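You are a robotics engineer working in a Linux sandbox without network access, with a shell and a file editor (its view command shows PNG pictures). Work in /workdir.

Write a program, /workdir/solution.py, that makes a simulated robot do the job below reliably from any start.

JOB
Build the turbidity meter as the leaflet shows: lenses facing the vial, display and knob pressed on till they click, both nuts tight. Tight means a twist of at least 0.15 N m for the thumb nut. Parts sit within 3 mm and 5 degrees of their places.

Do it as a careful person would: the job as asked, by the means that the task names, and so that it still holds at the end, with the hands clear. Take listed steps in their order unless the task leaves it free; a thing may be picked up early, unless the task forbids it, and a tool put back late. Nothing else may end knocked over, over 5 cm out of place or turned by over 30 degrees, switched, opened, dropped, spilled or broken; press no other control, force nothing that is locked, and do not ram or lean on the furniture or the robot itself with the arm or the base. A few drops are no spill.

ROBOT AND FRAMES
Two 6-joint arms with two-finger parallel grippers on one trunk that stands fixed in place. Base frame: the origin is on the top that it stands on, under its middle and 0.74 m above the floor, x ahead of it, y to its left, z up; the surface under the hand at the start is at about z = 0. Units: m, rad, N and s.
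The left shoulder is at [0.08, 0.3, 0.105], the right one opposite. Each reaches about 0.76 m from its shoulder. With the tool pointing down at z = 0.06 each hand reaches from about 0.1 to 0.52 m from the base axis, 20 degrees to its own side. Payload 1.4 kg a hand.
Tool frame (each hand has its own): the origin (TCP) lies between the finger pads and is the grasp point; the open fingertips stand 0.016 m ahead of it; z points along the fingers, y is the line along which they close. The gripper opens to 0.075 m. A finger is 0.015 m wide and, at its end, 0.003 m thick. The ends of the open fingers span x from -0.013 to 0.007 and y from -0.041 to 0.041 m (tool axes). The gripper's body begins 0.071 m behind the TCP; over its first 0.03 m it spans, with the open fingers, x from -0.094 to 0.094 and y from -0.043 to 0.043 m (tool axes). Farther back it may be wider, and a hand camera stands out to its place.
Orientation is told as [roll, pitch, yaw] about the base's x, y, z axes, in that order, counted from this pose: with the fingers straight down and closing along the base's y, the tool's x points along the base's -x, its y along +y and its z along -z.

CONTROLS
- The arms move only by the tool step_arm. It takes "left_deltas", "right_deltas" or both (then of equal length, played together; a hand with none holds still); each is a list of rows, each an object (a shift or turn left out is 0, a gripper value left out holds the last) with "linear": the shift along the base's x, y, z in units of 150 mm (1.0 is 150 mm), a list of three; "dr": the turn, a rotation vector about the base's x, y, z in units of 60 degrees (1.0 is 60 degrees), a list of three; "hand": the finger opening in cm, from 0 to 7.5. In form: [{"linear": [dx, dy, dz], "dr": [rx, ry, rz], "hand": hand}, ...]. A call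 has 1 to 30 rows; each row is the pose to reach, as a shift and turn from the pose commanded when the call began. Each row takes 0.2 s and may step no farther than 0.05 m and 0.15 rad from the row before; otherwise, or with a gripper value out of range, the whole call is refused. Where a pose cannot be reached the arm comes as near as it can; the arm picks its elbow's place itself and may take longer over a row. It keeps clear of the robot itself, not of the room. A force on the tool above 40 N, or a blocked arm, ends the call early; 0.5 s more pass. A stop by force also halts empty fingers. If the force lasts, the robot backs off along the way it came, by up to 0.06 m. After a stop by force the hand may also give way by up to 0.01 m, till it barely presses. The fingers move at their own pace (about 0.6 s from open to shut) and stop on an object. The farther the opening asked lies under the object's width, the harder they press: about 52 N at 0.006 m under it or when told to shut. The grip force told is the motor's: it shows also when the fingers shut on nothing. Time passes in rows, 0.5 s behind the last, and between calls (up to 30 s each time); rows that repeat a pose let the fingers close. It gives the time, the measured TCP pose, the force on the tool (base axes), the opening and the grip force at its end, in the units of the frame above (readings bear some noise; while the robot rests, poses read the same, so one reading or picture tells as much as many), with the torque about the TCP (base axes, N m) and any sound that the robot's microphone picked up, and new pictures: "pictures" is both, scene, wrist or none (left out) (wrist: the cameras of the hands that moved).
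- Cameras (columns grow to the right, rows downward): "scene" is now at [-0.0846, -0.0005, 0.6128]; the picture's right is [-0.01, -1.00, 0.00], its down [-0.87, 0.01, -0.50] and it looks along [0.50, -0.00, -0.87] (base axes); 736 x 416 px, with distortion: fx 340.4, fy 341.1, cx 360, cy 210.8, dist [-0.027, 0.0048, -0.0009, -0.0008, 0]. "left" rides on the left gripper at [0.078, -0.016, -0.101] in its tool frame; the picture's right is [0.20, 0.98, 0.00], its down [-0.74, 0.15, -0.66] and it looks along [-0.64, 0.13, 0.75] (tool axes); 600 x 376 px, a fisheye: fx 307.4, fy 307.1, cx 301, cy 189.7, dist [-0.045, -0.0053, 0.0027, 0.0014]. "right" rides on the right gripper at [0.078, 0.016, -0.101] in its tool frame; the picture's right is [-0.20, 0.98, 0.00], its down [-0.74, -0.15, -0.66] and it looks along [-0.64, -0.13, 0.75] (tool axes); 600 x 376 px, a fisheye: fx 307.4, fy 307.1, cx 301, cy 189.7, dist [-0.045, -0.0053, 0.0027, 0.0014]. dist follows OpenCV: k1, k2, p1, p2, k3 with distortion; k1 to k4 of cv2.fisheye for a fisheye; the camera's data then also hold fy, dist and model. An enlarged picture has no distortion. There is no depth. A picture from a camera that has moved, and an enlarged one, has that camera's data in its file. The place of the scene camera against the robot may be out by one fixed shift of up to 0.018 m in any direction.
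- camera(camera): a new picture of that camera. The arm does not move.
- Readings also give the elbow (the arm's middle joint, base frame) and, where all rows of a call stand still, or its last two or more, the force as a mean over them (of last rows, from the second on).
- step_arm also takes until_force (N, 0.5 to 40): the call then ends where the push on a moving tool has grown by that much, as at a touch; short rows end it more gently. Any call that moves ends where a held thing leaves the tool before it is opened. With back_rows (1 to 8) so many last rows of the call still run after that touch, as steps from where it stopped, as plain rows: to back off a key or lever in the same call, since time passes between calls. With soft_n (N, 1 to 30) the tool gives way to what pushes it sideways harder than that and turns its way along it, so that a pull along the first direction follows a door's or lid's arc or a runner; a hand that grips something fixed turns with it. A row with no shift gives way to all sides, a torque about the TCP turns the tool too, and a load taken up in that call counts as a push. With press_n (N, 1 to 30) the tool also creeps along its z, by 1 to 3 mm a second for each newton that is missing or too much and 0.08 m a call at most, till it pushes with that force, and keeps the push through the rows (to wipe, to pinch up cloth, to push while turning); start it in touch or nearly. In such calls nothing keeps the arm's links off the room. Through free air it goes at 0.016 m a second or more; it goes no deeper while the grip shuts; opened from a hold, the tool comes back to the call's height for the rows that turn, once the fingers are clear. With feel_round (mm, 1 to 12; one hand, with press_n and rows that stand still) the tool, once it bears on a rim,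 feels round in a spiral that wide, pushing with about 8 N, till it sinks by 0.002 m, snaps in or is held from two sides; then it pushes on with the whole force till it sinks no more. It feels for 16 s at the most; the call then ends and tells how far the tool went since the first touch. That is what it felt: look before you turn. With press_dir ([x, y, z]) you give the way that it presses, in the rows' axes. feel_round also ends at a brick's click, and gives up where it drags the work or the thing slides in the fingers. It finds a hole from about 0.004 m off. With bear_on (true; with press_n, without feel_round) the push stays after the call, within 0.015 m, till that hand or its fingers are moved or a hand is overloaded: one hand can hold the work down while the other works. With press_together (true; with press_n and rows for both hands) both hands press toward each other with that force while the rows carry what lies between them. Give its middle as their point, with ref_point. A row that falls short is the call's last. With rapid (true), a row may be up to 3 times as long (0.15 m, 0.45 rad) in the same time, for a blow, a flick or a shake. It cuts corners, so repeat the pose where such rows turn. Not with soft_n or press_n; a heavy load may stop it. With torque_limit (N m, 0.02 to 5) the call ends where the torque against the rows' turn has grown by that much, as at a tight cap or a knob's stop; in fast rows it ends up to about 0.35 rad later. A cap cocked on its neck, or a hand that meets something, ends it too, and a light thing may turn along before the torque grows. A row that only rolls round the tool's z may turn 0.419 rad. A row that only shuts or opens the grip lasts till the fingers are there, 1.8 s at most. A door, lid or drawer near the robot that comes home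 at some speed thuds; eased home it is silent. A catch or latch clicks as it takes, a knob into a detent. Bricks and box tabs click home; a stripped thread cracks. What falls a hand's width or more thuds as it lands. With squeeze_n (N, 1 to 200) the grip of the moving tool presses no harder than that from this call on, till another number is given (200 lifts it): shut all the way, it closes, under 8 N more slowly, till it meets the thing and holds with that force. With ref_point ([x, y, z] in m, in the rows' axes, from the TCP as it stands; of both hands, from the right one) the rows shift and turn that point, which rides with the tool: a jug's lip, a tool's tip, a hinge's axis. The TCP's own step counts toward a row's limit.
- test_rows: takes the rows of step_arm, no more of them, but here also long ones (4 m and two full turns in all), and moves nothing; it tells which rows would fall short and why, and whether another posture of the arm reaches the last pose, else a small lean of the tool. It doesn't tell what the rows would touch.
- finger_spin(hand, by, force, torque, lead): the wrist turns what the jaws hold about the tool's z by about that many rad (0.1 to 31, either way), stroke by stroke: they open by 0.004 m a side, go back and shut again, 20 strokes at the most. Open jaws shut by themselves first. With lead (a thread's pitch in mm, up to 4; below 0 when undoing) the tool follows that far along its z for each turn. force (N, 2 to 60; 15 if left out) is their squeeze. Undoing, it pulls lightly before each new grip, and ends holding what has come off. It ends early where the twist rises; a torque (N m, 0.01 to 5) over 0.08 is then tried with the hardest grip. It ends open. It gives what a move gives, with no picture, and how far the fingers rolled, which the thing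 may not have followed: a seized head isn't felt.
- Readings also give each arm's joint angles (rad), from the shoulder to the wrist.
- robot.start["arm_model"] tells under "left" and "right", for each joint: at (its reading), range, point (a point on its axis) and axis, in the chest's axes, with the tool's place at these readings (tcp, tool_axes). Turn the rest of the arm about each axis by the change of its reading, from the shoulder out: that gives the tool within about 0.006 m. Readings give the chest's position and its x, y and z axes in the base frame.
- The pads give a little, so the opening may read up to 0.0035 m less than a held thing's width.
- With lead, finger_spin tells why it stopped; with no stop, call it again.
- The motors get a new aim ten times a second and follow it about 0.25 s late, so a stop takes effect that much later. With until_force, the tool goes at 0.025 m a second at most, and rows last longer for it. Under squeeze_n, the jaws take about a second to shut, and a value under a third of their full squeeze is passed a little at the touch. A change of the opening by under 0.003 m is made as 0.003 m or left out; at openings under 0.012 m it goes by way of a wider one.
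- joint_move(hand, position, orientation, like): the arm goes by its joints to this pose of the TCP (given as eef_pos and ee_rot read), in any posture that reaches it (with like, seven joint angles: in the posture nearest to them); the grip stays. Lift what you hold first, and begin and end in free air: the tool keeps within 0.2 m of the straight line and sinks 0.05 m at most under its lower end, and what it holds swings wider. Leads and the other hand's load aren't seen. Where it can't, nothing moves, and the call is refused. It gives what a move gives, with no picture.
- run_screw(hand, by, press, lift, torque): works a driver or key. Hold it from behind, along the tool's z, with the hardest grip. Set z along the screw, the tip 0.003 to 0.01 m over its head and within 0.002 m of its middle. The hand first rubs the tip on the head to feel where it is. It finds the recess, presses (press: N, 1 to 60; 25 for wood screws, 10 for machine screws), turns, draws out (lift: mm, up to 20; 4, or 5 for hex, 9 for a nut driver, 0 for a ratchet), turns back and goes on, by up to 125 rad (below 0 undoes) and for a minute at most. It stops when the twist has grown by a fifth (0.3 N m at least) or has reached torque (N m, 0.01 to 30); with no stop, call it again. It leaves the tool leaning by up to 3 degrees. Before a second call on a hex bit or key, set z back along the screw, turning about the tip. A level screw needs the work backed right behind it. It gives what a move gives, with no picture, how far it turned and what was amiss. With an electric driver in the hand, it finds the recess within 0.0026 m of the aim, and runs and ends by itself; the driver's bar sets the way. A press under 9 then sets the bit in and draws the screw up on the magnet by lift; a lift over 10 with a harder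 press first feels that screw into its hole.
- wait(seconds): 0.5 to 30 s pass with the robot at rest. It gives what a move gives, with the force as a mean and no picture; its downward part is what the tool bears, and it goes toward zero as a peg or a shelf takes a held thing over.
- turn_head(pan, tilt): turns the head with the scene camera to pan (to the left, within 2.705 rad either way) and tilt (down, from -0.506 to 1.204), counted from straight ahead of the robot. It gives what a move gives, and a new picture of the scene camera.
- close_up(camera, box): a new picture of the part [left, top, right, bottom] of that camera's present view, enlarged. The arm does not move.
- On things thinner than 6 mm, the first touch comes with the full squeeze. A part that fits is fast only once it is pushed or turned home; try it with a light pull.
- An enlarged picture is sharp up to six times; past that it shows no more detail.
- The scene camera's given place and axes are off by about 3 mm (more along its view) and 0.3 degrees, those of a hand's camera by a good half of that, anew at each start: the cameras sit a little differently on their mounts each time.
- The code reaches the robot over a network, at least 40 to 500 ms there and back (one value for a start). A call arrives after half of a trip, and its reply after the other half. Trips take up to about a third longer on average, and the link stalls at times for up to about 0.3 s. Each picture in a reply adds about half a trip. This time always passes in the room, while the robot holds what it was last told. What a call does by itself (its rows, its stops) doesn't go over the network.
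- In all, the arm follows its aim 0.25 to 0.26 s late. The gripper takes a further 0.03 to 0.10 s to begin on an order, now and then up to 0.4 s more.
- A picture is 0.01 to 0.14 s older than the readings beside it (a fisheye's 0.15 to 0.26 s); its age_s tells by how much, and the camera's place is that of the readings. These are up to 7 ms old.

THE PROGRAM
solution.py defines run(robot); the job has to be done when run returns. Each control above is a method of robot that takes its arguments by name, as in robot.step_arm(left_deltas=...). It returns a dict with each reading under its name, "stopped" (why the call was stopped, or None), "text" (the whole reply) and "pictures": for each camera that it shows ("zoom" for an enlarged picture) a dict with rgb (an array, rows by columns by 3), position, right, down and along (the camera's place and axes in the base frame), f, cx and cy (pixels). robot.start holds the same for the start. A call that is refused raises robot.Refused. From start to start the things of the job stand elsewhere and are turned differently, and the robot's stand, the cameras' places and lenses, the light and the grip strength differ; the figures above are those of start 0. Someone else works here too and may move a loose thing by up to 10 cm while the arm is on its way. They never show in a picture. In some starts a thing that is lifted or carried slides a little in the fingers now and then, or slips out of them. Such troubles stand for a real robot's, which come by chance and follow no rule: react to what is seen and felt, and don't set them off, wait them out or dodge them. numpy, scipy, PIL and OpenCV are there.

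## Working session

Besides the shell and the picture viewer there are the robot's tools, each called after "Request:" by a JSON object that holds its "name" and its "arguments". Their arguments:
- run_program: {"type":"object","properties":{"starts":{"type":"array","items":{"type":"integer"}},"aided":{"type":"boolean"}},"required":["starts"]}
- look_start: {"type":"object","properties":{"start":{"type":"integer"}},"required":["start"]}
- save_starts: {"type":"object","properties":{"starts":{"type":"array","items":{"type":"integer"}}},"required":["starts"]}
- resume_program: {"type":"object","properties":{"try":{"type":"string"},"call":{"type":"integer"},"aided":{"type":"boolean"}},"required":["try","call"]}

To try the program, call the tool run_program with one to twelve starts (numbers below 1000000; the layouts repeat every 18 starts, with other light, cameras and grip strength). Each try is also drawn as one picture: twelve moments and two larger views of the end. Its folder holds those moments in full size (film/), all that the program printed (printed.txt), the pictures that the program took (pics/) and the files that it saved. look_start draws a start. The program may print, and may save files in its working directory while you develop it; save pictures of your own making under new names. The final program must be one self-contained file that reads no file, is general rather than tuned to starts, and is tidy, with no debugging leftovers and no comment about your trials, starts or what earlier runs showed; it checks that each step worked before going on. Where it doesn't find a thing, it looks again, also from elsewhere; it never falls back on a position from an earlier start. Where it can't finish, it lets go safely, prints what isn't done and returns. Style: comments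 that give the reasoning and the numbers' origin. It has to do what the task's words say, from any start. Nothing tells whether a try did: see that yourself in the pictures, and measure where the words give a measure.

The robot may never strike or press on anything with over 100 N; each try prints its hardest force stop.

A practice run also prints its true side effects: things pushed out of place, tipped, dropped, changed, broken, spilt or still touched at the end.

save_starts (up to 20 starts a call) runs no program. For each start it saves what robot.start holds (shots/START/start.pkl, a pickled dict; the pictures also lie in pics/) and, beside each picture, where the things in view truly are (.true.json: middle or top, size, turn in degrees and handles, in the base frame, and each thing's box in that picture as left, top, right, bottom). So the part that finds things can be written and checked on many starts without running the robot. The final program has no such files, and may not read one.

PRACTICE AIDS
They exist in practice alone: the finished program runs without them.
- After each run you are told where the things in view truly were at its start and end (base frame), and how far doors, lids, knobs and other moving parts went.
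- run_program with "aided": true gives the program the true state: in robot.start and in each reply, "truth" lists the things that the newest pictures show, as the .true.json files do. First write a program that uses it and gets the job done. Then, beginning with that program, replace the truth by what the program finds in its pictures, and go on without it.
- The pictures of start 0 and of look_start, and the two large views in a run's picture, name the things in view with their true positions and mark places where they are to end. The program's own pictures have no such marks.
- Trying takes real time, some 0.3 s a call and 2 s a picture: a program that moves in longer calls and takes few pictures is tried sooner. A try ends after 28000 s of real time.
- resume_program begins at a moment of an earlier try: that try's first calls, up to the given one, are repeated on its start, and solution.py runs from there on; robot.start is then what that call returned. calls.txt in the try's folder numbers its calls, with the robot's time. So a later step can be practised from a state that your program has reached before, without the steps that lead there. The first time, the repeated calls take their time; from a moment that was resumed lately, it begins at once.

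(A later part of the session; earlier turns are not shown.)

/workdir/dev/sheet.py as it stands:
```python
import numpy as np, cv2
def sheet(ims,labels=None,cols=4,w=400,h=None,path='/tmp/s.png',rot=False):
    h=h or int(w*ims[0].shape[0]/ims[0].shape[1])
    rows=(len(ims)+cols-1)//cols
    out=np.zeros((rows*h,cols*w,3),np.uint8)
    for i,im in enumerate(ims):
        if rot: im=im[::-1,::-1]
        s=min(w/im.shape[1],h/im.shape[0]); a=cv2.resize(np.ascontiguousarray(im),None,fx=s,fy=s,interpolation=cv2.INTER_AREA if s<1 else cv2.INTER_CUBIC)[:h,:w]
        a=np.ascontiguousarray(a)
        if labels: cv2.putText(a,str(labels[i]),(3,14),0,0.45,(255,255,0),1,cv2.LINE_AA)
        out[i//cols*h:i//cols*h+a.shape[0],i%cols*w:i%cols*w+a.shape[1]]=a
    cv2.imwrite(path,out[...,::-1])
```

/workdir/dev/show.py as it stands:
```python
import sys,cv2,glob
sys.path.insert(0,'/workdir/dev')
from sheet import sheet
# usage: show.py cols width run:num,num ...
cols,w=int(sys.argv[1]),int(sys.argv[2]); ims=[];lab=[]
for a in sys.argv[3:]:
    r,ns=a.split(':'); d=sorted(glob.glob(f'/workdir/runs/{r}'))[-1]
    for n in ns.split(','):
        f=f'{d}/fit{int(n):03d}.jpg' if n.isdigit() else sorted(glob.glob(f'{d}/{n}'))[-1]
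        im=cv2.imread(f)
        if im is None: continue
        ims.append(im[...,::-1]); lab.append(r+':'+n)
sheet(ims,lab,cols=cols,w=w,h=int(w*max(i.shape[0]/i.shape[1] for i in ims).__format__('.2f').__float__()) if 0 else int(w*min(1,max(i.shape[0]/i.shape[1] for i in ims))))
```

```bash
cd /workdir; awk '/===== board/{p=1} p; /TROUBLE/{if(p)exit}' runs/021_start3/log.txt | grep -E "^#" | tr -s ' ' | cut -c1-100 | head -22; grep DIP runs/021_start3/log.txt | head -14 | tr -s ' ' | cut -c1-120;  python3 dev/show.py 2 600 021_start3:139,142 021_start15:234,pics/*right.png
```

```text
#201 t=291 step r n=8 [278.3 69.6 70.1] F [ 0. -0.8 -1.3] Tz -0.02 w 25.9 0.1 
#203 t=293 step r n=3 [280.2 73.1 55.7] F [ 0. -0.3 0.6] Tz -0.01 w 25.9 0.0 
#204 t=294 step r n=2 [278.6 72.1 48.7] F [ 0. 0.1 -0.5] Tz 0.01 w 25.9 0.0 
#205 t=295 step r n=2 [279.9 73.4 51.9] F [ 0.3 -0.3 0.5] Tz -0.02 w 25.9 0.1 
#207 t=296 step r n=2 [279. 70.9 48.6] F [ 0.5 1.4 -0.6] Tz -0.01 w 25.9 0.2 
#208 t=297 step r n=2 [278.9 71.4 51.5] F [ 0.8 0.5 -0.2] Tz 0.0 w 25.9 0.1 
#209 t=298 step r n=2 [279.1 71.7 53.7] F [-1.4 -1.3 -1.3] Tz 0.01 w 25.9 0.0 
#211 t=300 step r n=4 [278.6 72.5 38.3] F [ 0.2 0. -0.1] Tz 0.0 w 25.9 0.0 
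#212 t=301 step r n=2 [278.9 72.8 34. ] F [ 0. -0.2 0.6] Tz 0.01 w 25.9 0.2 
#213 t=302 step r n=1 [278.8 72.6 32.8] F [0.2 1.3 2.1] Tz 0.0 w 13.0 54.8 {'squeeze_n': 200} 
#214 t=303 step r n=2 [277.7 72.2 39.3] F [1.7 2.5 0. ] Tz 0.02 w 13.0 55.4 
#216 t=306 step r n=7 [175.5 63.7 64.8] F [-0.6 -1.6 -1.5] Tz -0.03 w 13.0 55.0 
#219 t=308 step r n=2 [174.2 61.3 55.8] F [ 0. 1.5 -0.7] Tz -0.01 w 13.0 54.5 
#220 t=308 step r n=2 [173.9 60.9 55.9] F [ 0. 0.6 -0.2] Tz -0.02 w 13.0 54.5 
#221 t=310 step r n=2 [173.7 60.3 57.8] F [ 1.1 0. -1. ] Tz -0.04 w 13.0 55.0 
#224 t=312 step r n=8 [175.7 62.1 47.2] F [-0.3 2.1 0.7] Tz -0.05 w 13.0 55.0 
#225 t=315 step r n=10 [174.4 62.7 46.3] F [-0.7 0.3 0.4] Tz -0.03 w 13.0 55.2 
#226 t=318 step r n=11 [173.9 64.6 49.5] F [0.3 0.9 2.3] Tz 0.0 w 13.0 54.8 
#227 t=321 step r n=11 [173.6 63.1 48.1] F [0.1 0. 2.4] Tz -0.04 w 13.0 54.7 
#228 t=323 step r n=11 [173.2 63.1 47.8] F [1.4 1.1 1.9] Tz 0.0 w 13.0 54.8 
#229 t=326 step r n=11 [173.5 63.3 48.1] F [0.2 0.4 2.3] Tz -0.05 w 13.0 54.4 
#230 t=329 step r n=11 [173.6 63. 46.1] F [0.4 2. 1.7] Tz 0.01 w 13.0 55.3 
 DIP [-0.65 -3.73 4.28 -0.14 0.71 -0.12] aim [ 0. -5. 0.] gate 4.5 beyond 9 F [-0.2, -0.9, 6.9]
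 DIP [ 0.75 -0.29 4.51 -0.01 0.19 -0.24] aim [ 0.58 -1.14 0.11] gate 4.5 beyond 9 F [0.2, -1.5, 8.5]
 DIP [ 2.32 0.37 0.39 0.18 -0.33 0.05] aim [-0.07 -0.97 0.25] gate 4.5 beyond 9 F [0.1, 0.1, 5.2]
 DIP [-1.96 -4.31 15.38 -0.18 0.39 -0.14] aim [ 0. -5. 0.] gate 16 beyond 9 F [0.4, 0.2, 5.3]
 DIP [-0.44 0.04 9.72 -0.13 0.11 -0.26] aim [ 1.76 -0.62 0.13] gate 16 beyond 9 F [0.6, 1.1, -0.2]
 DIP [-0.66 -3.99 16.22 0.09 -0.01 -0.03] aim [ 0. -5. 0.] gate 16 beyond 9 F [0.7, 0.1, 6.3]
 DIP [-0.54 -1.34 15.87 -0.07 0.34 -0.14] aim [ 0.59 -0.91 0.03] gate 16 beyond 9 F [0.8, 0.0, 7.1]
 DIP [-0.46 0.84 7.54 0.31 -0.01 -0.12] aim [ 0.91 -0.11 0.11] gate 16 beyond 9 F [-0.7, 2.3, -0.5]
 DIP [-0.96 -5.29 15.64 -0.1 0.28 0.32] aim [ 0. -5. 0.] gate 16 beyond 9 F [0.2, -0.5, 5.9]
 DIP [-0.49 -0.19 13.15 -0.25 0.35 -0.2 ] aim [ 0.87 0.26 -0.29] gate 16 beyond 9 F [-1.0, -0.2, 1.2]
 DIP [-0.01 -3.12 6.03 0.29 -0.03 0.13] aim [ 0. -5. 0.] gate 7.2 beyond 9 F [-0.9, 2.1, 3.5]
 DIP [ 0.2 -2.05 7.03 0.18 -0.14 0.25] aim [ 0.01 -1.69 -0.12] gate 7.2 beyond 9 F [0.9, 2.3, 6.1]
 DIP [-0.03 0.38 0.83 0.36 -0.12 -0.16] aim [-0.11 -0.46 -0.27] gate 7.2 beyond 9 F [1.5, 4.3, 1.9]
 DIP [ 0.63 -2.4 2.43 -0.15 -0.68 0.34] aim [ 0. -5. 0.] gate 4.5 beyond 9 F [-0.3, 2.1, 0.7]
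```

View /tmp/s.png

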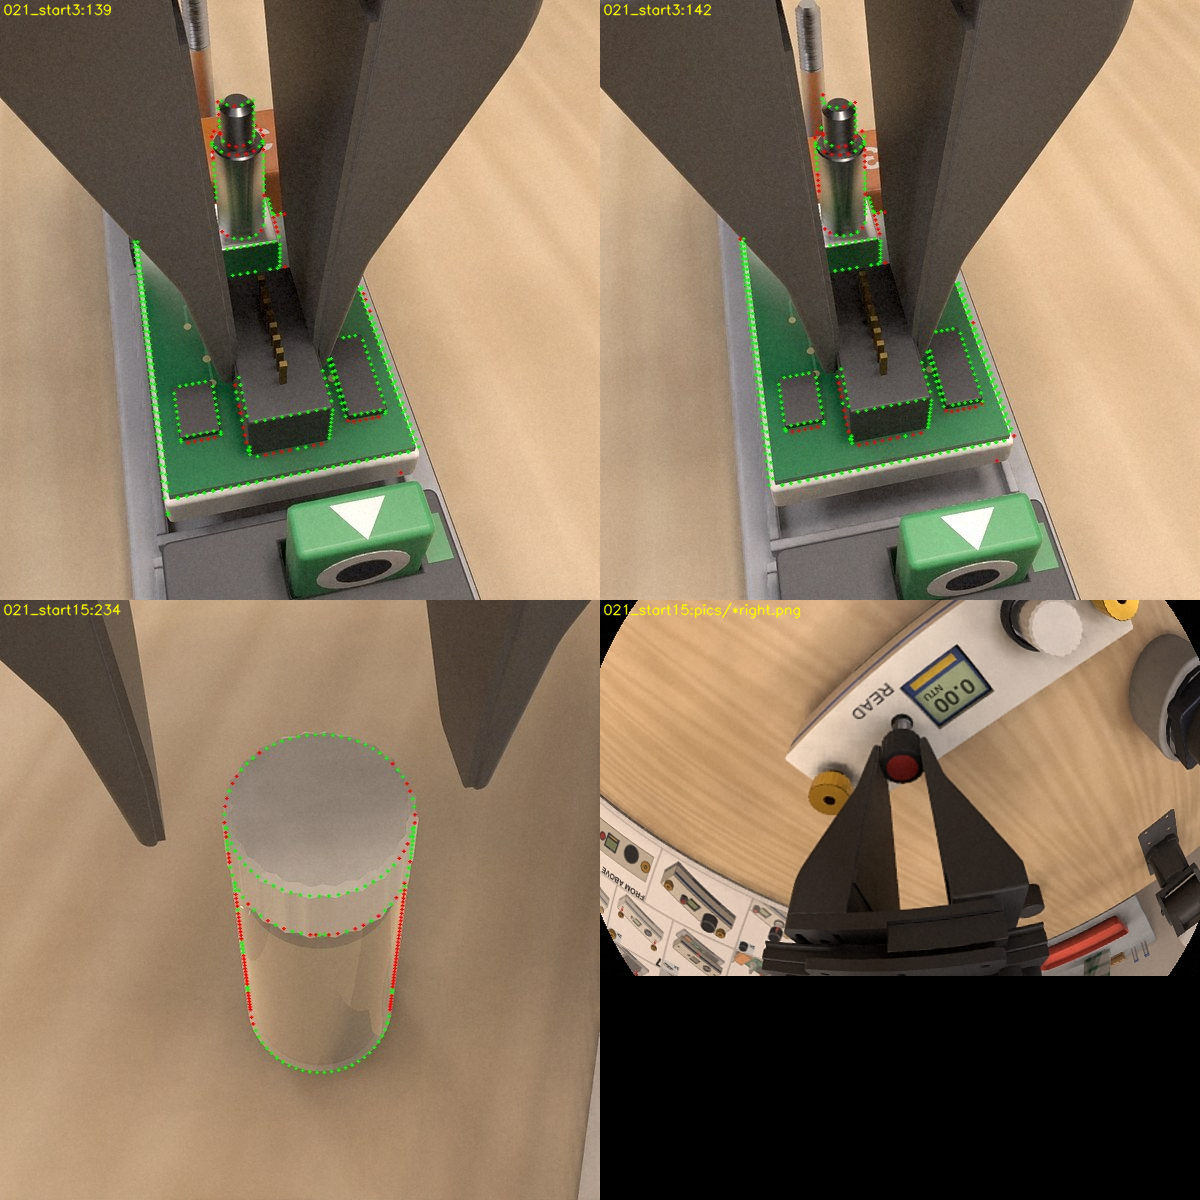

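```bash
cd /workdir; wc -l src/*.py dev/*.py; ls runs | tail -20; cat dev/build.sh dev/sum.sh
```

```text
   158 src/a_geometry.py
   194 src/b_solids.py
   151 src/c_parts.py
   161 src/d_fitting.py
   288 src/e_arms.py
   158 src/fa_bench.py
    87 src/fb_colours.py
   240 src/g_planning.py
   185 src/h_handling.py
   387 src/i_building.py
    13 dev/calan.py
    29 dev/calan2.py
    14 dev/calan3.py
    32 dev/calfit.py
    31 dev/ck.py
    29 dev/dv.py
    58 dev/e1.py
    31 dev/e2.py
    78 dev/e3.py
    29 dev/e4.py
    79 dev/e5.py
    75 dev/e6.py
    18 dev/e7.py
    12 dev/e8.py
    12 dev/e9.py
    25 dev/ffit.py
    48 dev/ffit2.py
     9 dev/hand.py
    11 dev/leaf.py
   101 dev/mfit.py
    22 dev/offline.py
     1 dev/only.py
    17 dev/pal.py
    19 dev/plantest.py
    24 dev/rect.py
    15 dev/refit.py
    12 dev/sheet.py
    13 dev/show.py
    51 dev/tail.py
    24 dev/why.py
    24 dev/widetest.py
    83 dev/xlib.py
  3048 total
016_start14
016_start2
016_start4
017_start0
017_start12
017_start2
017_start8
018_start0
018_start2
019_start0
019_start2
020_start2
021_start0
021_start1
021_start10
021_start11
021_start14
021_start15
021_start3
021_start5
#!/bin/bash
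# usage: build.sh [extra files]
cd /workdir; cat src/*.py "$@" > solution.py; python3 -m py_compile solution.py && wc -l solution.py
#!/bin/bash
# one line per try, plus its troubles
for d in /workdir/runs/$1_start*; do f=$d/log.txt
echo "$(basename $d) dips=$(grep -c DIP $f) strokes=$(grep -c STROKE $f) spots=$(grep -c '=====.*spot' $f) snaps=$(grep -c 'heard: snap' $f) $(grep END $f)"
grep -nE "TROUBLE|Traceback|Error|TEXT" $f | grep -vE "heard: snap$|torque grew" | cut -c1-${2:-170} | head -${3:-8}
done
```

```bash
cd /workdir; cat src/a_geometry.py src/b_solids.py src/c_parts.py
```

```text
import itertools
import re

import cv2
import numpy as np
from scipy.ndimage import gaussian_filter
from scipy.spatial import ConvexHull
from scipy.spatial.transform import Rotation

cv2.setNumThreads(1)

# ----------------------------------------------------------------------------
# Geometry. Lengths are in mm and poses are 4 x 4 matrices. A small change of a
# pose is a 6-vector: a shift, and a turn about the pose's own origin, both in
# the parent's axes.
# ----------------------------------------------------------------------------

DEG = np.pi / 180
EYE = np.eye(4)
UP = np.array([0.0, 0.0, 1.0])


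def pose(xyz=(0, 0, 0), turn=(0, 0, 0)):
    T = np.eye(4)
    T[:3, :3] = cv2.Rodrigues(np.array(turn, float))[0]
    T[:3, 3] = xyz
    return T


def upright(x=0.0, y=0.0, z=0.0, yaw=0.0):
    return pose((x, y, z), (0, 0, yaw))


def inverse(T):
    out = np.eye(4)
    out[:3, :3] = T[:3, :3].T
    out[:3, 3] = -T[:3, :3].T @ T[:3, 3]
    return out


def apply(T, points):
    return np.asarray(points, float) @ T[:3, :3].T + T[:3, 3]


def changed(T, change):
    out = pose(T[:3, 3] + change[:3], change[3:])
    out[:3, :3] = out[:3, :3] @ T[:3, :3]
    return out


def difference(A, B):
    """The change that takes pose B to pose A."""
    turn = Rotation.from_matrix(A[:3, :3] @ B[:3, :3].T).as_rotvec()
    return np.r_[A[:3, 3] - B[:3, 3], turn]


def raised(T, height):
    return upright(z=height) @ T


def yaw_of(T):
    return np.arctan2(T[1, 0] - T[0, 1], T[0, 0] + T[1, 1])


def tilt_of(T):
    return np.arccos(np.clip(T[2, 2], -1, 1))


def wrap(angle):
    return (angle + np.pi) % (2 * np.pi) - np.pi


def norm(v):
    return np.linalg.norm(v, axis=-1)


def unit(v):
    return v / (norm(v)[..., None] + 1e-12)


def dot(a, b):
    return (a * b).sum(-1)


def skew(v):
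    return np.array([[0, -v[2], v[1]], [v[2], 0, -v[0]], [-v[1], v[0], 0]])


def spread(shift, turn, axes=EYE):
    """Covariance of a pose from its deviations (mm, degrees) along the given axes."""
    S = np.kron(np.eye(2), axes[:3, :3]) * np.r_[np.ones(3) * shift, np.ones(3) * turn * DEG]
    return S @ S.T


def camera_pose(data):
    T = np.eye(4)
    axes = np.array([data['right'], data['down'], data['along']], float).T
    T[:3, :3] = Rotation.from_matrix(axes).as_matrix()
    T[:3, 3] = 1000 * np.array(data['position'])
    return T


class Picture:
    """One picture with its lens; T is the camera's pose in the frame that is measured in."""

    def __init__(self, data, T):
        self.T = T
        self.rgb = np.asarray(data['rgb'])
        self.f = np.array([data['f'], data.get('fy', data['f'])])
        # Pixel centres lie half a pixel inside the picture's corner.
        self.centre = np.array([data['cx'], data['cy']]) - 0.5
        self.model = data.get('model')
        self.dist = data.get('dist')
        self.size = np.array(self.rgb.shape[1::-1])
        self.pyramid = {}

    @property
    def eye(self):
        return self.T[:3, 3]

    def project(self, points):
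        q = (points - self.eye) @ self.T[:3, :3]
        if self.model == 'fisheye':
            r = norm(q[..., :2])[..., None] + 1e-9
            a = np.minimum(np.arctan2(r, q[..., 2:]), 1.5)
            x = q[..., :2] / r * a * np.polyval(np.r_[self.dist[::-1], 1], a * a)
        else:
            x = q[..., :2] / np.maximum(q[..., 2:], 1.0)
            if self.model:
                k1, k2, p1, p2 = self.dist[:4]
                r2 = np.minimum(dot(x, x), 4.0)[..., None]
                p = np.array([p2, p1])
                x = x * (1 + k1 * r2 + k2 * r2 * r2 + 2 * dot(x, p)[..., None]) + r2 * p
        return x * self.f + self.centre

    def shows(self, pixels, margin=2):
        return np.all((pixels > margin) & (pixels < self.size - 1 - margin), -1)

    def pixel_size(self, point):
        return norm(point - self.eye) / self.f[0]

    def box_round(self, points, margin=4):
        """The close_up box that holds these points."""
        pixels = self.project(np.asarray(points))
        low = np.clip(pixels.min(0) - margin, 0, self.size - 20)
        high = np.clip(pixels.max(0) + margin, low + 20, self.size)
        return [int(v) for v in np.r_[low, high]]

    def colours(self, pixels, level=0):
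        """Colours at these (rows, columns, 2) pixels, the picture halved `level` times."""
        if level not in self.pyramid:
            image = cv2.GaussianBlur(self.rgb.astype(np.float32), (0, 0), 0.7)
            for _ in range(level):
                image = cv2.pyrDown(image)
            self.pyramid[level] = image
        at = (pixels / 2 ** level).astype(np.float32)
        return cv2.remap(self.pyramid[level], at, None, cv2.INTER_LINEAR,
                         borderMode=cv2.BORDER_REPLICATE)


# ----------------------------------------------------------------------------
# Solid models. A part is a few convex solids with holes. Rays cast at them tell
# which edges a camera sees and which colours to expect on either side.
# ----------------------------------------------------------------------------

DARK = 12.0  # added to grey levels before the logarithm, to keep grain in black parts small
TABLE = np.log(np.array([200.0, 162.0, 120.0]) + DARK)


class Solid:
    """`paint` is the colour of an upward face and of a wall, by a table of colour TABLE."""

    def __init__(self, paint, fillet=0.0, holes=(), traced=True):
        self.paint = np.log(np.array(paint, float) + DARK)
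        self.fillet, self.holes, self.traced = fillet, holes, traced

    def hit(self, origin, rays):
        """Distance along each ray (inf for a miss) and the colour met there."""
        near, far, flat = self.span(origin, rays)
        colour = self.paint[1 - flat]
        for hole in self.holes:
            enter, leave, _ = hole.span(origin, rays)
            through = (enter - 0.05 <= near) & (near < leave)
            near = np.where(through, leave, near)
            colour[through] = hole.paint[1]
        return np.where((near < far - 1e-3) & (near > 0), near, np.inf), colour


class Prism(Solid):
    """The convex hull of some corners."""

    def __init__(self, corners, paint, **more):
        super().__init__(paint, **more)
        self.corners = np.array(corners, float)
        planes = ConvexHull(self.corners).equations
        self.planes = planes[np.unique(planes.round(5), axis=0, return_index=True)[1]]

    def span(self, origin, rays):
        slope = rays @ self.planes[:, :3].T + 1e-12
        t = -(self.planes[:, :3] @ origin + self.planes[:, 3]) / slope
        enter = np.where(slope < 0, t, -np.inf)
        near, far = enter.max(1), np.where(slope > 0, t, np.inf).min(1)
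        return np.where(near < far, near, np.inf), far, self.planes[enter.argmax(1), 2] > 0.7

    def distance(self, points):
        return (points @ self.planes[:, :3].T + self.planes[:, 3]).max(1)

    def edges(self, step):
        on = np.abs(self.corners @ self.planes[:, :3].T + self.planes[:, 3]) < 1e-3
        for i, j in itertools.combinations(range(len(self.corners)), 2):
            faces = self.planes[on[i] & on[j], :3]
            A, B = self.corners[i], self.corners[j]
            if len(faces) == 2 and norm(B - A) > 1.0:
                n = max(1, round(norm(B - A) / step))
                # Corners are rounded, so the samples keep away from them.
                share = (np.arange(n) + 1) / (n + 1)
                yield A + np.outer(share, B - A), unit(B - A), faces[0], faces[1], self.fillet, 0


class Cylinder(Solid):
    """Stands on the origin of the frame T."""

    def __init__(self, T, radius, height, paint, **more):
        super().__init__(paint, **more)
        self.T, self.radius, self.height = T, radius, height
        self.corners = apply(T, [(radius * np.cos(a), radius * np.sin(a), z)
                                 for a in np.arange(8) * np.pi / 4 for z in (0, height)])

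    def span(self, origin, rays):
        o, d = (origin - self.T[:3, 3]) @ self.T[:3, :3], rays @ self.T[:3, :3] + 1e-12
        a, b = dot(d[:, :2], d[:, :2]), d[:, :2] @ o[:2]
        square = b * b - a * (o[:2] @ o[:2] - self.radius ** 2)
        root = np.sqrt(np.maximum(square, 0))
        low, high = -o[2] / d[:, 2], (self.height - o[2]) / d[:, 2]
        cap, wall = np.minimum(low, high), (-b - root) / a
        near, far = np.maximum(cap, wall), np.minimum(np.maximum(low, high), (root - b) / a)
        return np.where((square > 0) & (near < far), near, np.inf), far, cap > wall

    def distance(self, points):
        q = (points - self.T[:3, 3]) @ self.T[:3, :3]
        return np.maximum(norm(q[:, :2]) - self.radius, np.maximum(-q[:, 2], q[:, 2] - self.height))

    def edges(self, step):
        R = self.T[:3, :3]
        count = max(12, round(2 * np.pi * self.radius / step))
        angles = np.arange(count) * 2 * np.pi / count
        out = np.stack([np.cos(angles), np.sin(angles), 0 * angles], 1) @ R.T
        for z, side in ((self.height, 1), (0, -1)):
            rim = self.T[:3, 3] + z * R[:, 2] + self.radius * out
            yield rim, np.cross(R[:, 2], out), side * R[:, 2], out, self.fillet, 0
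        # The wall is four upright edges, each rounded with the whole radius.
        n = int(self.height / step)
        axis = self.T[:3, 3] + np.outer((np.arange(n) + 1) / (n + 1) * self.height, R[:, 2])
        for i, j in itertools.product((1, -1), repeat=2):
            a, b = i * R[:, 0], j * R[:, 1]
            yield axis + self.radius * (a + b), R[:, 2], a, b, self.radius, 1


def box(x, y, length, width, z0, z1, paint, **more):
    corners = itertools.product((x - length / 2, x + length / 2),
                                (y - width / 2, y + width / 2), (z0, z1))
    return Prism(list(corners), paint, **more)


def disc(x, y, diameter, z0, z1, paint, **more):
    return Cylinder(upright(x, y, z0), diameter / 2, z1 - z0, paint, **more)


class Shape:
    """The solids of one part, with points every `step` mm along their edges. A pale one, of
    glass or white and often in shade, may be lighter or darker than what lies behind it."""

    def __init__(self, solids, step, pale=False):
        self.solids, self.pale = solids, pale
        self.corners = np.vstack([s.corners for s in solids])
        self.low, self.high = self.corners.min(0), self.corners.max(0)
        self.middle = (self.low + self.high) / 2
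        self.reach = norm(self.corners - self.middle).max() + 1
        rows = [np.hstack([np.broadcast_to(column, (len(edge[0]), np.shape(column)[-1]))
                           for column in edge[:4] + ([edge[4]], [edge[5]], [piece is not solid])])
                for solid in solids for piece in (solid, *solid.holes) if piece.traced
                for edge in piece.edges(step)]
        self.samples = np.vstack(rows) if rows else np.zeros((0, 15))

    def edges_from(self, eye):
        """Per sample: the sharp edge, where its rounding shows, its way, if it faces the eye, how
        vague it is (on a rounded crease, the light decides where it appears), and if it is pale."""
        sharp, along, a, b = (self.samples[:, i:i + 3] for i in (0, 3, 6, 9))
        fillet, wall, hollow = self.samples[:, 12:13], *(self.samples[:, 13:].T > 0)
        core = sharp - fillet * (a + b)
        sight = eye - core
        sight -= dot(sight, along)[:, None] * along
        # The ray that grazes a rounding touches it a little toward the eye.
        graze = fillet / norm(sight)[:, None]
        sight = unit(sight)
        fa, fb = dot(a, sight)[:, None], dot(b, sight)[:, None]
        outline = fa * fb < 0
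        normal = np.where(outline, unit(np.abs(fb) * a + np.abs(fa) * b) + graze * sight, a + b)
        shown = core + fillet * unit(normal)
        facing = outline[:, 0] | (~wall & (hollow | (fa[:, 0] > 0)))
        vague = np.where(outline, 0, 0.5 * fillet)[:, 0]
        return np.where(wall[:, None], shown, sharp), shown, along, facing, vague, np.full(len(a), self.pale)


def cast(things, eye, rays):
    """Distance and colour that each ray meets among (shape, pose) pairs; else the table's."""
    depth, colour = np.full(len(rays), np.inf), np.tile(TABLE, (len(rays), 1))
    for shape, T in unpacked(things):
        origin, local = (eye - T[:3, 3]) @ T[:3, :3], rays @ T[:3, :3]
        to_middle = shape.middle - origin
        near = np.flatnonzero(to_middle @ to_middle - (local @ to_middle) ** 2 < shape.reach ** 2)
        for solid in shape.solids if len(near) else ():
            t, paint = solid.hit(origin, local[near])
            first = t < depth[near]
            depth[near[first]], colour[near[first]] = t[first], paint[first]
    return depth, colour


class Group:
    """Several (shape, pose) pairs that move as one; it serves wherever a Shape does."""

    def __init__(self, members):
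        self.members = members
        self.corners = np.vstack([apply(T, shape.corners) for shape, T in members] or [np.zeros(3)])
        self.middle = (self.corners.min(0) + self.corners.max(0)) / 2
        self.reach = norm(self.corners - self.middle).max() + 1

    def edges_from(self, eye):
        parts = []
        for shape, T in self.members:
            sharp, shown, along, *rest = shape.edges_from(apply(inverse(T), eye))
            parts.append((apply(T, sharp), apply(T, shown), along @ T[:3, :3].T, *rest))
        return [np.concatenate(column) for column in zip(*parts)]


def unpacked(things):
    for shape, T in things:
        if isinstance(shape, Group):
            yield from unpacked((member, T @ place) for member, place in shape.members)
        else:
            yield shape, T


def clearance(points, things, far=40.0):
    """The least distance from these points to the things, or `far` if that is less."""
    least = far
    for shape, T in unpacked(things):
        local = (points - T[:3, 3]) @ T[:3, :3]
        local = local[np.all((local > shape.low - least) & (local < shape.high + least), 1)]
        if len(local):
            least = max(0.0, min(least, *(solid.distance(local).min() for solid in shape.solids)))
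    return least


# ----------------------------------------------------------------------------
# The meter's parts, measured in close-ups. Each stands on its origin, with its
# axes as they lie in the finished meter (front: -y).
# ----------------------------------------------------------------------------

BLACK = ((64, 59, 57), (44, 38, 33))
PIT = ((18, 16, 14),) * 2
WHITE = ((250, 234, 215), (180, 156, 134))
RED = ((215, 70, 58), (166, 60, 45))
GREEN = ((73, 150, 85), (58, 100, 50))
BLUE = ((64, 110, 180), (58, 74, 115))
GREY = ((160, 150, 148), (100, 92, 88))
STEEL = ((165, 148, 130), (110, 102, 90))
BRASS = ((167, 116, 33), (150, 95, 30))
ORANGE = ((245, 126, 46), (180, 95, 45))
GOLD = ((235, 190, 65),) * 2
NAVY = ((70, 88, 140), (62, 64, 92))


def mark(x, y, length, width, z, paint):
    return box(x, y, length, width, z, z + 0.05, paint)


def chassis_solids():
    def rim(x, length, width, wall, top, paint):
        return box(x, 0, length + 2 * wall, width + 2 * wall, 12, top, paint, fillet=0.5,
                   holes=[box(x, 0, length, width, 12, top, paint)])
    return [box(0, 0, 204, 60, 0, 12, GREY, fillet=1.0), box(0, -30, 100, 0.1, 2, 11, (BLACK[1],) * 2),
            rim(-48, 59, 47, 2, 16.5, GREY), rim(18, 61, 45, 2, 16.5, GREY),
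            rim(68, 25.2, 43.2, 1.8, 19.2, BLACK),
            *(mark(68, y, 8, 5, 12, GOLD) for y in (-12, 12)),
            *(disc(x, 0, 6, 12, 64, STEEL, fillet=1.2) for x in (-91, 91))]


def block_solids():
    holes = [disc(0, -6, 26.6, 3, 19, PIT), box(0, 15.03, 21.15, 9.1, 3, 19, PIT),
             *(box(x, -6, 9.1, 21.15, 3, 19, PIT) for x in (-21.07, 21.07))]
    return [box(0, 0, 58, 46, 0, 19, BLACK, fillet=0.55, holes=holes),
            mark(-21.07, -19.9, 7.33, 4.12, 19, RED), mark(21.07, -19.9, 7.33, 4.12, 19, GREEN),
            mark(-15.65, 15.02, 7.23, 7.23, 19, BLUE)]


def card_solids(paint, glass):
    face = pose((0, -4.05, 22.9), (np.pi / 2, 0, 0))
    arrow = [(x, y, z) for x, y in ((-4.1, 2.27), (4.1, 2.27), (0, -3.33)) for z in (33, 33.05)]
    return [box(0, 0, 20, 8.1, 0, 33, paint, fillet=1.55), Prism(arrow, WHITE),
            Cylinder(face, 7.03, 0.05, ((200, 175, 152),) * 2), Cylinder(face, 4.2, 0.1, (glass,) * 2)]


def board_solids():
    return [box(0, 0, 60, 44, 0, 7, ((215, 200, 178), (190, 172, 158)), fillet=0.7),
            mark(0, 0, 58.5, 42.5, 7, ((42, 94, 54),) * 2),
            box(-10, 0, 30, 14, 7, 19.7, BLACK, fillet=0.5),
            box(-10, 0, 22, 1, 19.7, 26, BRASS, traced=False),
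            box(19.5, 0, 13, 13, 7, 17.5, (STEEL[0], (28, 72, 35)), fillet=0.3),
            disc(19.5, 0, 9.1, 17.5, 39.5, STEEL), disc(19.5, 0, 6, 39.5, 49, STEEL, fillet=1.0),
            box(-15, 14.5, 9.8, 6.9, 7, 9.5, BLACK), box(-14, -14.5, 15.8, 6.8, 7, 9.5, BLACK),
            disc(18, -14, 6, 7, 14.6, NAVY)]


def display_solids():
    return [box(0, 0, 33.8, 29.8, 0, 6.8, BLACK, fillet=0.5), box(0, 0, 34, 30, 6.8, 14, NAVY, fillet=0.95),
            mark(0, 3.48, 31.1, 20.1, 14, ((191, 196, 150),) * 2), mark(0, -11.05, 26.15, 4.17, 14, GOLD)]


def cover_solids():
    cut = (WHITE[1], (130, 115, 100))
    holes = [disc(-91, 0, 7.7, 36, 39, cut), disc(91, 0, 7.7, 36, 39, cut), disc(37.5, 0, 11.15, 36, 39, cut),
             box(8, 0, 35, 31, 36, 39, cut), disc(-48, -6, 26.7, 36, 39, cut)]
    return [box(0, 0, 204, 60, 36, 39, WHITE, fillet=1.0, holes=holes),
            box(0, 0, 204, 60, 0, 36, ((90, 72, 52), WHITE[1]), fillet=1.0),
            disc(-48, -6, 33, 39, 46, BLACK, fillet=0.5, holes=[disc(-48, -6, 27.5, 39, 46, (BLACK[1],) * 2)]),
            box(0, -30, 198, 0.1, 24, 30, NAVY)]


def nut_solids():
    return [disc(0, 0, 23.9, 7.8, 18, BRASS, fillet=0.4, holes=[disc(0, 0, 6.6, 7.8, 18, ((55, 27, 2),) * 2)]),
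            disc(0, 0, 15, 0, 7.8, BRASS, traced=False)]


SHAPES = {
    'chassis': Shape(chassis_solids(), 3),
    'block': Shape(block_solids(), 1.5),
    'lamp': Shape(card_solids(RED, (207, 180, 125)), 1.2),
    'beam': Shape(card_solids(GREEN, (80, 64, 48)), 1.2),
    'scatter': Shape(card_solids(BLUE, (80, 64, 48)), 1.2),
    'board': Shape(board_solids(), 1.5),
    'battery': Shape([box(0, 0, 24, 42, 0, 22, ORANGE, fillet=1.4)], 1.5),
    'display': Shape(display_solids(), 1.5),
    'cover': Shape(cover_solids(), 3, pale=True),
    'nut': Shape(nut_solids(), 1),
    'knob': Shape([disc(0, 0, 18.9, 0, 17, BLACK, fillet=1.6), disc(0, 0, 12.85, 17, 17.05, RED)], 1),
    'vial': Shape([disc(0, 0, 24.2, 0, 51, ((164, 135, 101),) * 2),
                   disc(0, 0, 24.8, 51, 62, ((233, 219, 204), (212, 186, 162)), fillet=0.7)], 1.2, pale=True),
    'hood': Shape([disc(0, 0, 40, 0, 34, BLACK, fillet=1.5)], 1.5),
}
PIN = Shape([disc(0, 0, 6, -16, 0, STEEL, fillet=1.1)], 0.6)  # the end of a stud or of the knob's shaft
# An A3 sheet on a stand, leaning back along its x; the origin is the middle of its foot.
LEAFLET = Shape([Prism([(x, y, z) for x, z in ((0, 0), (140, 265), (193, 0)) for y in (-210, 210)],
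                       ((225, 210, 195),) * 2)], 6)


class Seat:
    """Where a part belongs: its `places` on the `carrier`. On its way down it meets a tight fit at
    each of the heights `gates` over them; from the height `free` on it clears everything. Left
    alone, it comes to rest at the height `rest`."""

    def __init__(self, carrier, places, gates, free=0, rest=0):
        self.carrier, self.places, self.gates, self.rest = carrier, places, gates, rest
        self.free = max(gates[0], free)


SEATS = {
    'block': Seat('chassis', [upright(-48, 0, 12)], [4.5]),
    'lamp': Seat('block', [upright(-21.07, -6, 3, np.pi / 2)], [16]),
    'beam': Seat('block', [upright(21.07, -6, 3, -np.pi / 2)], [16]),
    'scatter': Seat('block', [upright(0, 15.03, 3)], [16]),
    'battery': Seat('chassis', [upright(68, 0, 12), upright(68, 0, 12, np.pi)], [7.2]),
    'board': Seat('chassis', [upright(18, 0, 12)], [4.5]),
    'display': Seat('board', [upright(-10, 0, 19.7)], [6.3], rest=1.5),
    'cover': Seat('chassis', [upright(0, 0, 12)], [16], free=52),
    'nut': Seat('chassis', [upright(-91, 0, 51), upright(91, 0, 51)], [13], rest=6),
    'vial': Seat('block', [upright(0, -6, 3)], [43, 16]),
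    'knob': Seat('board', [upright(19.5, 0, 40)], [9], rest=3),
    'hood': Seat('cover', [upright(-48, -6, 39)], [7], free=26),
}
# The leaflet's steps 2 to 9; step 1 is the bare chassis.
STEPS = ('block', 'lamp', 'beam', 'scatter', 'battery', 'board', 'display', 'cover', 'nut', 'nut',
         'vial', 'knob', 'hood')
ROUND = ('nut', 'knob', 'vial', 'hood')
CLICKING = ('display', 'knob')


def finger_shape(side):
    """A finger whose pad lies in the plane y = 0 of the tool; rows are z, front, back, pad, two widths."""
    sections = [[(x, side * y, z) for x, y in ((front, pad), (back, pad), (front, thick), (back, thin))]
                for z, front, back, pad, thick, thin in (
                    (16, 4.1, -3.7, 0.3, 2.2, 2.2), (13, 6.9, -6.8, 0.3, 2.6, 2.6),
                    (2, 6.9, -16.7, 0.3, 4.5, 3.3), (-16, 6.9, -30.3, 0.8, 8.0, 3.8),
                    (-56, 6.9, -71, 2.8, 25.2, 5.8))]
    paint = ((62, 52, 48),) * 2
    return Shape([Prism(sum(sections[:4], []), paint), Prism(sum(sections[3:], []), paint)], 1.5)


FINGERS = {side: finger_shape(side) for side in (1, -1)}


def fingers_at(opening):
    return Group([(shape, upright(y=side * opening / 2)) for side, shape in FINGERS.items()])
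```

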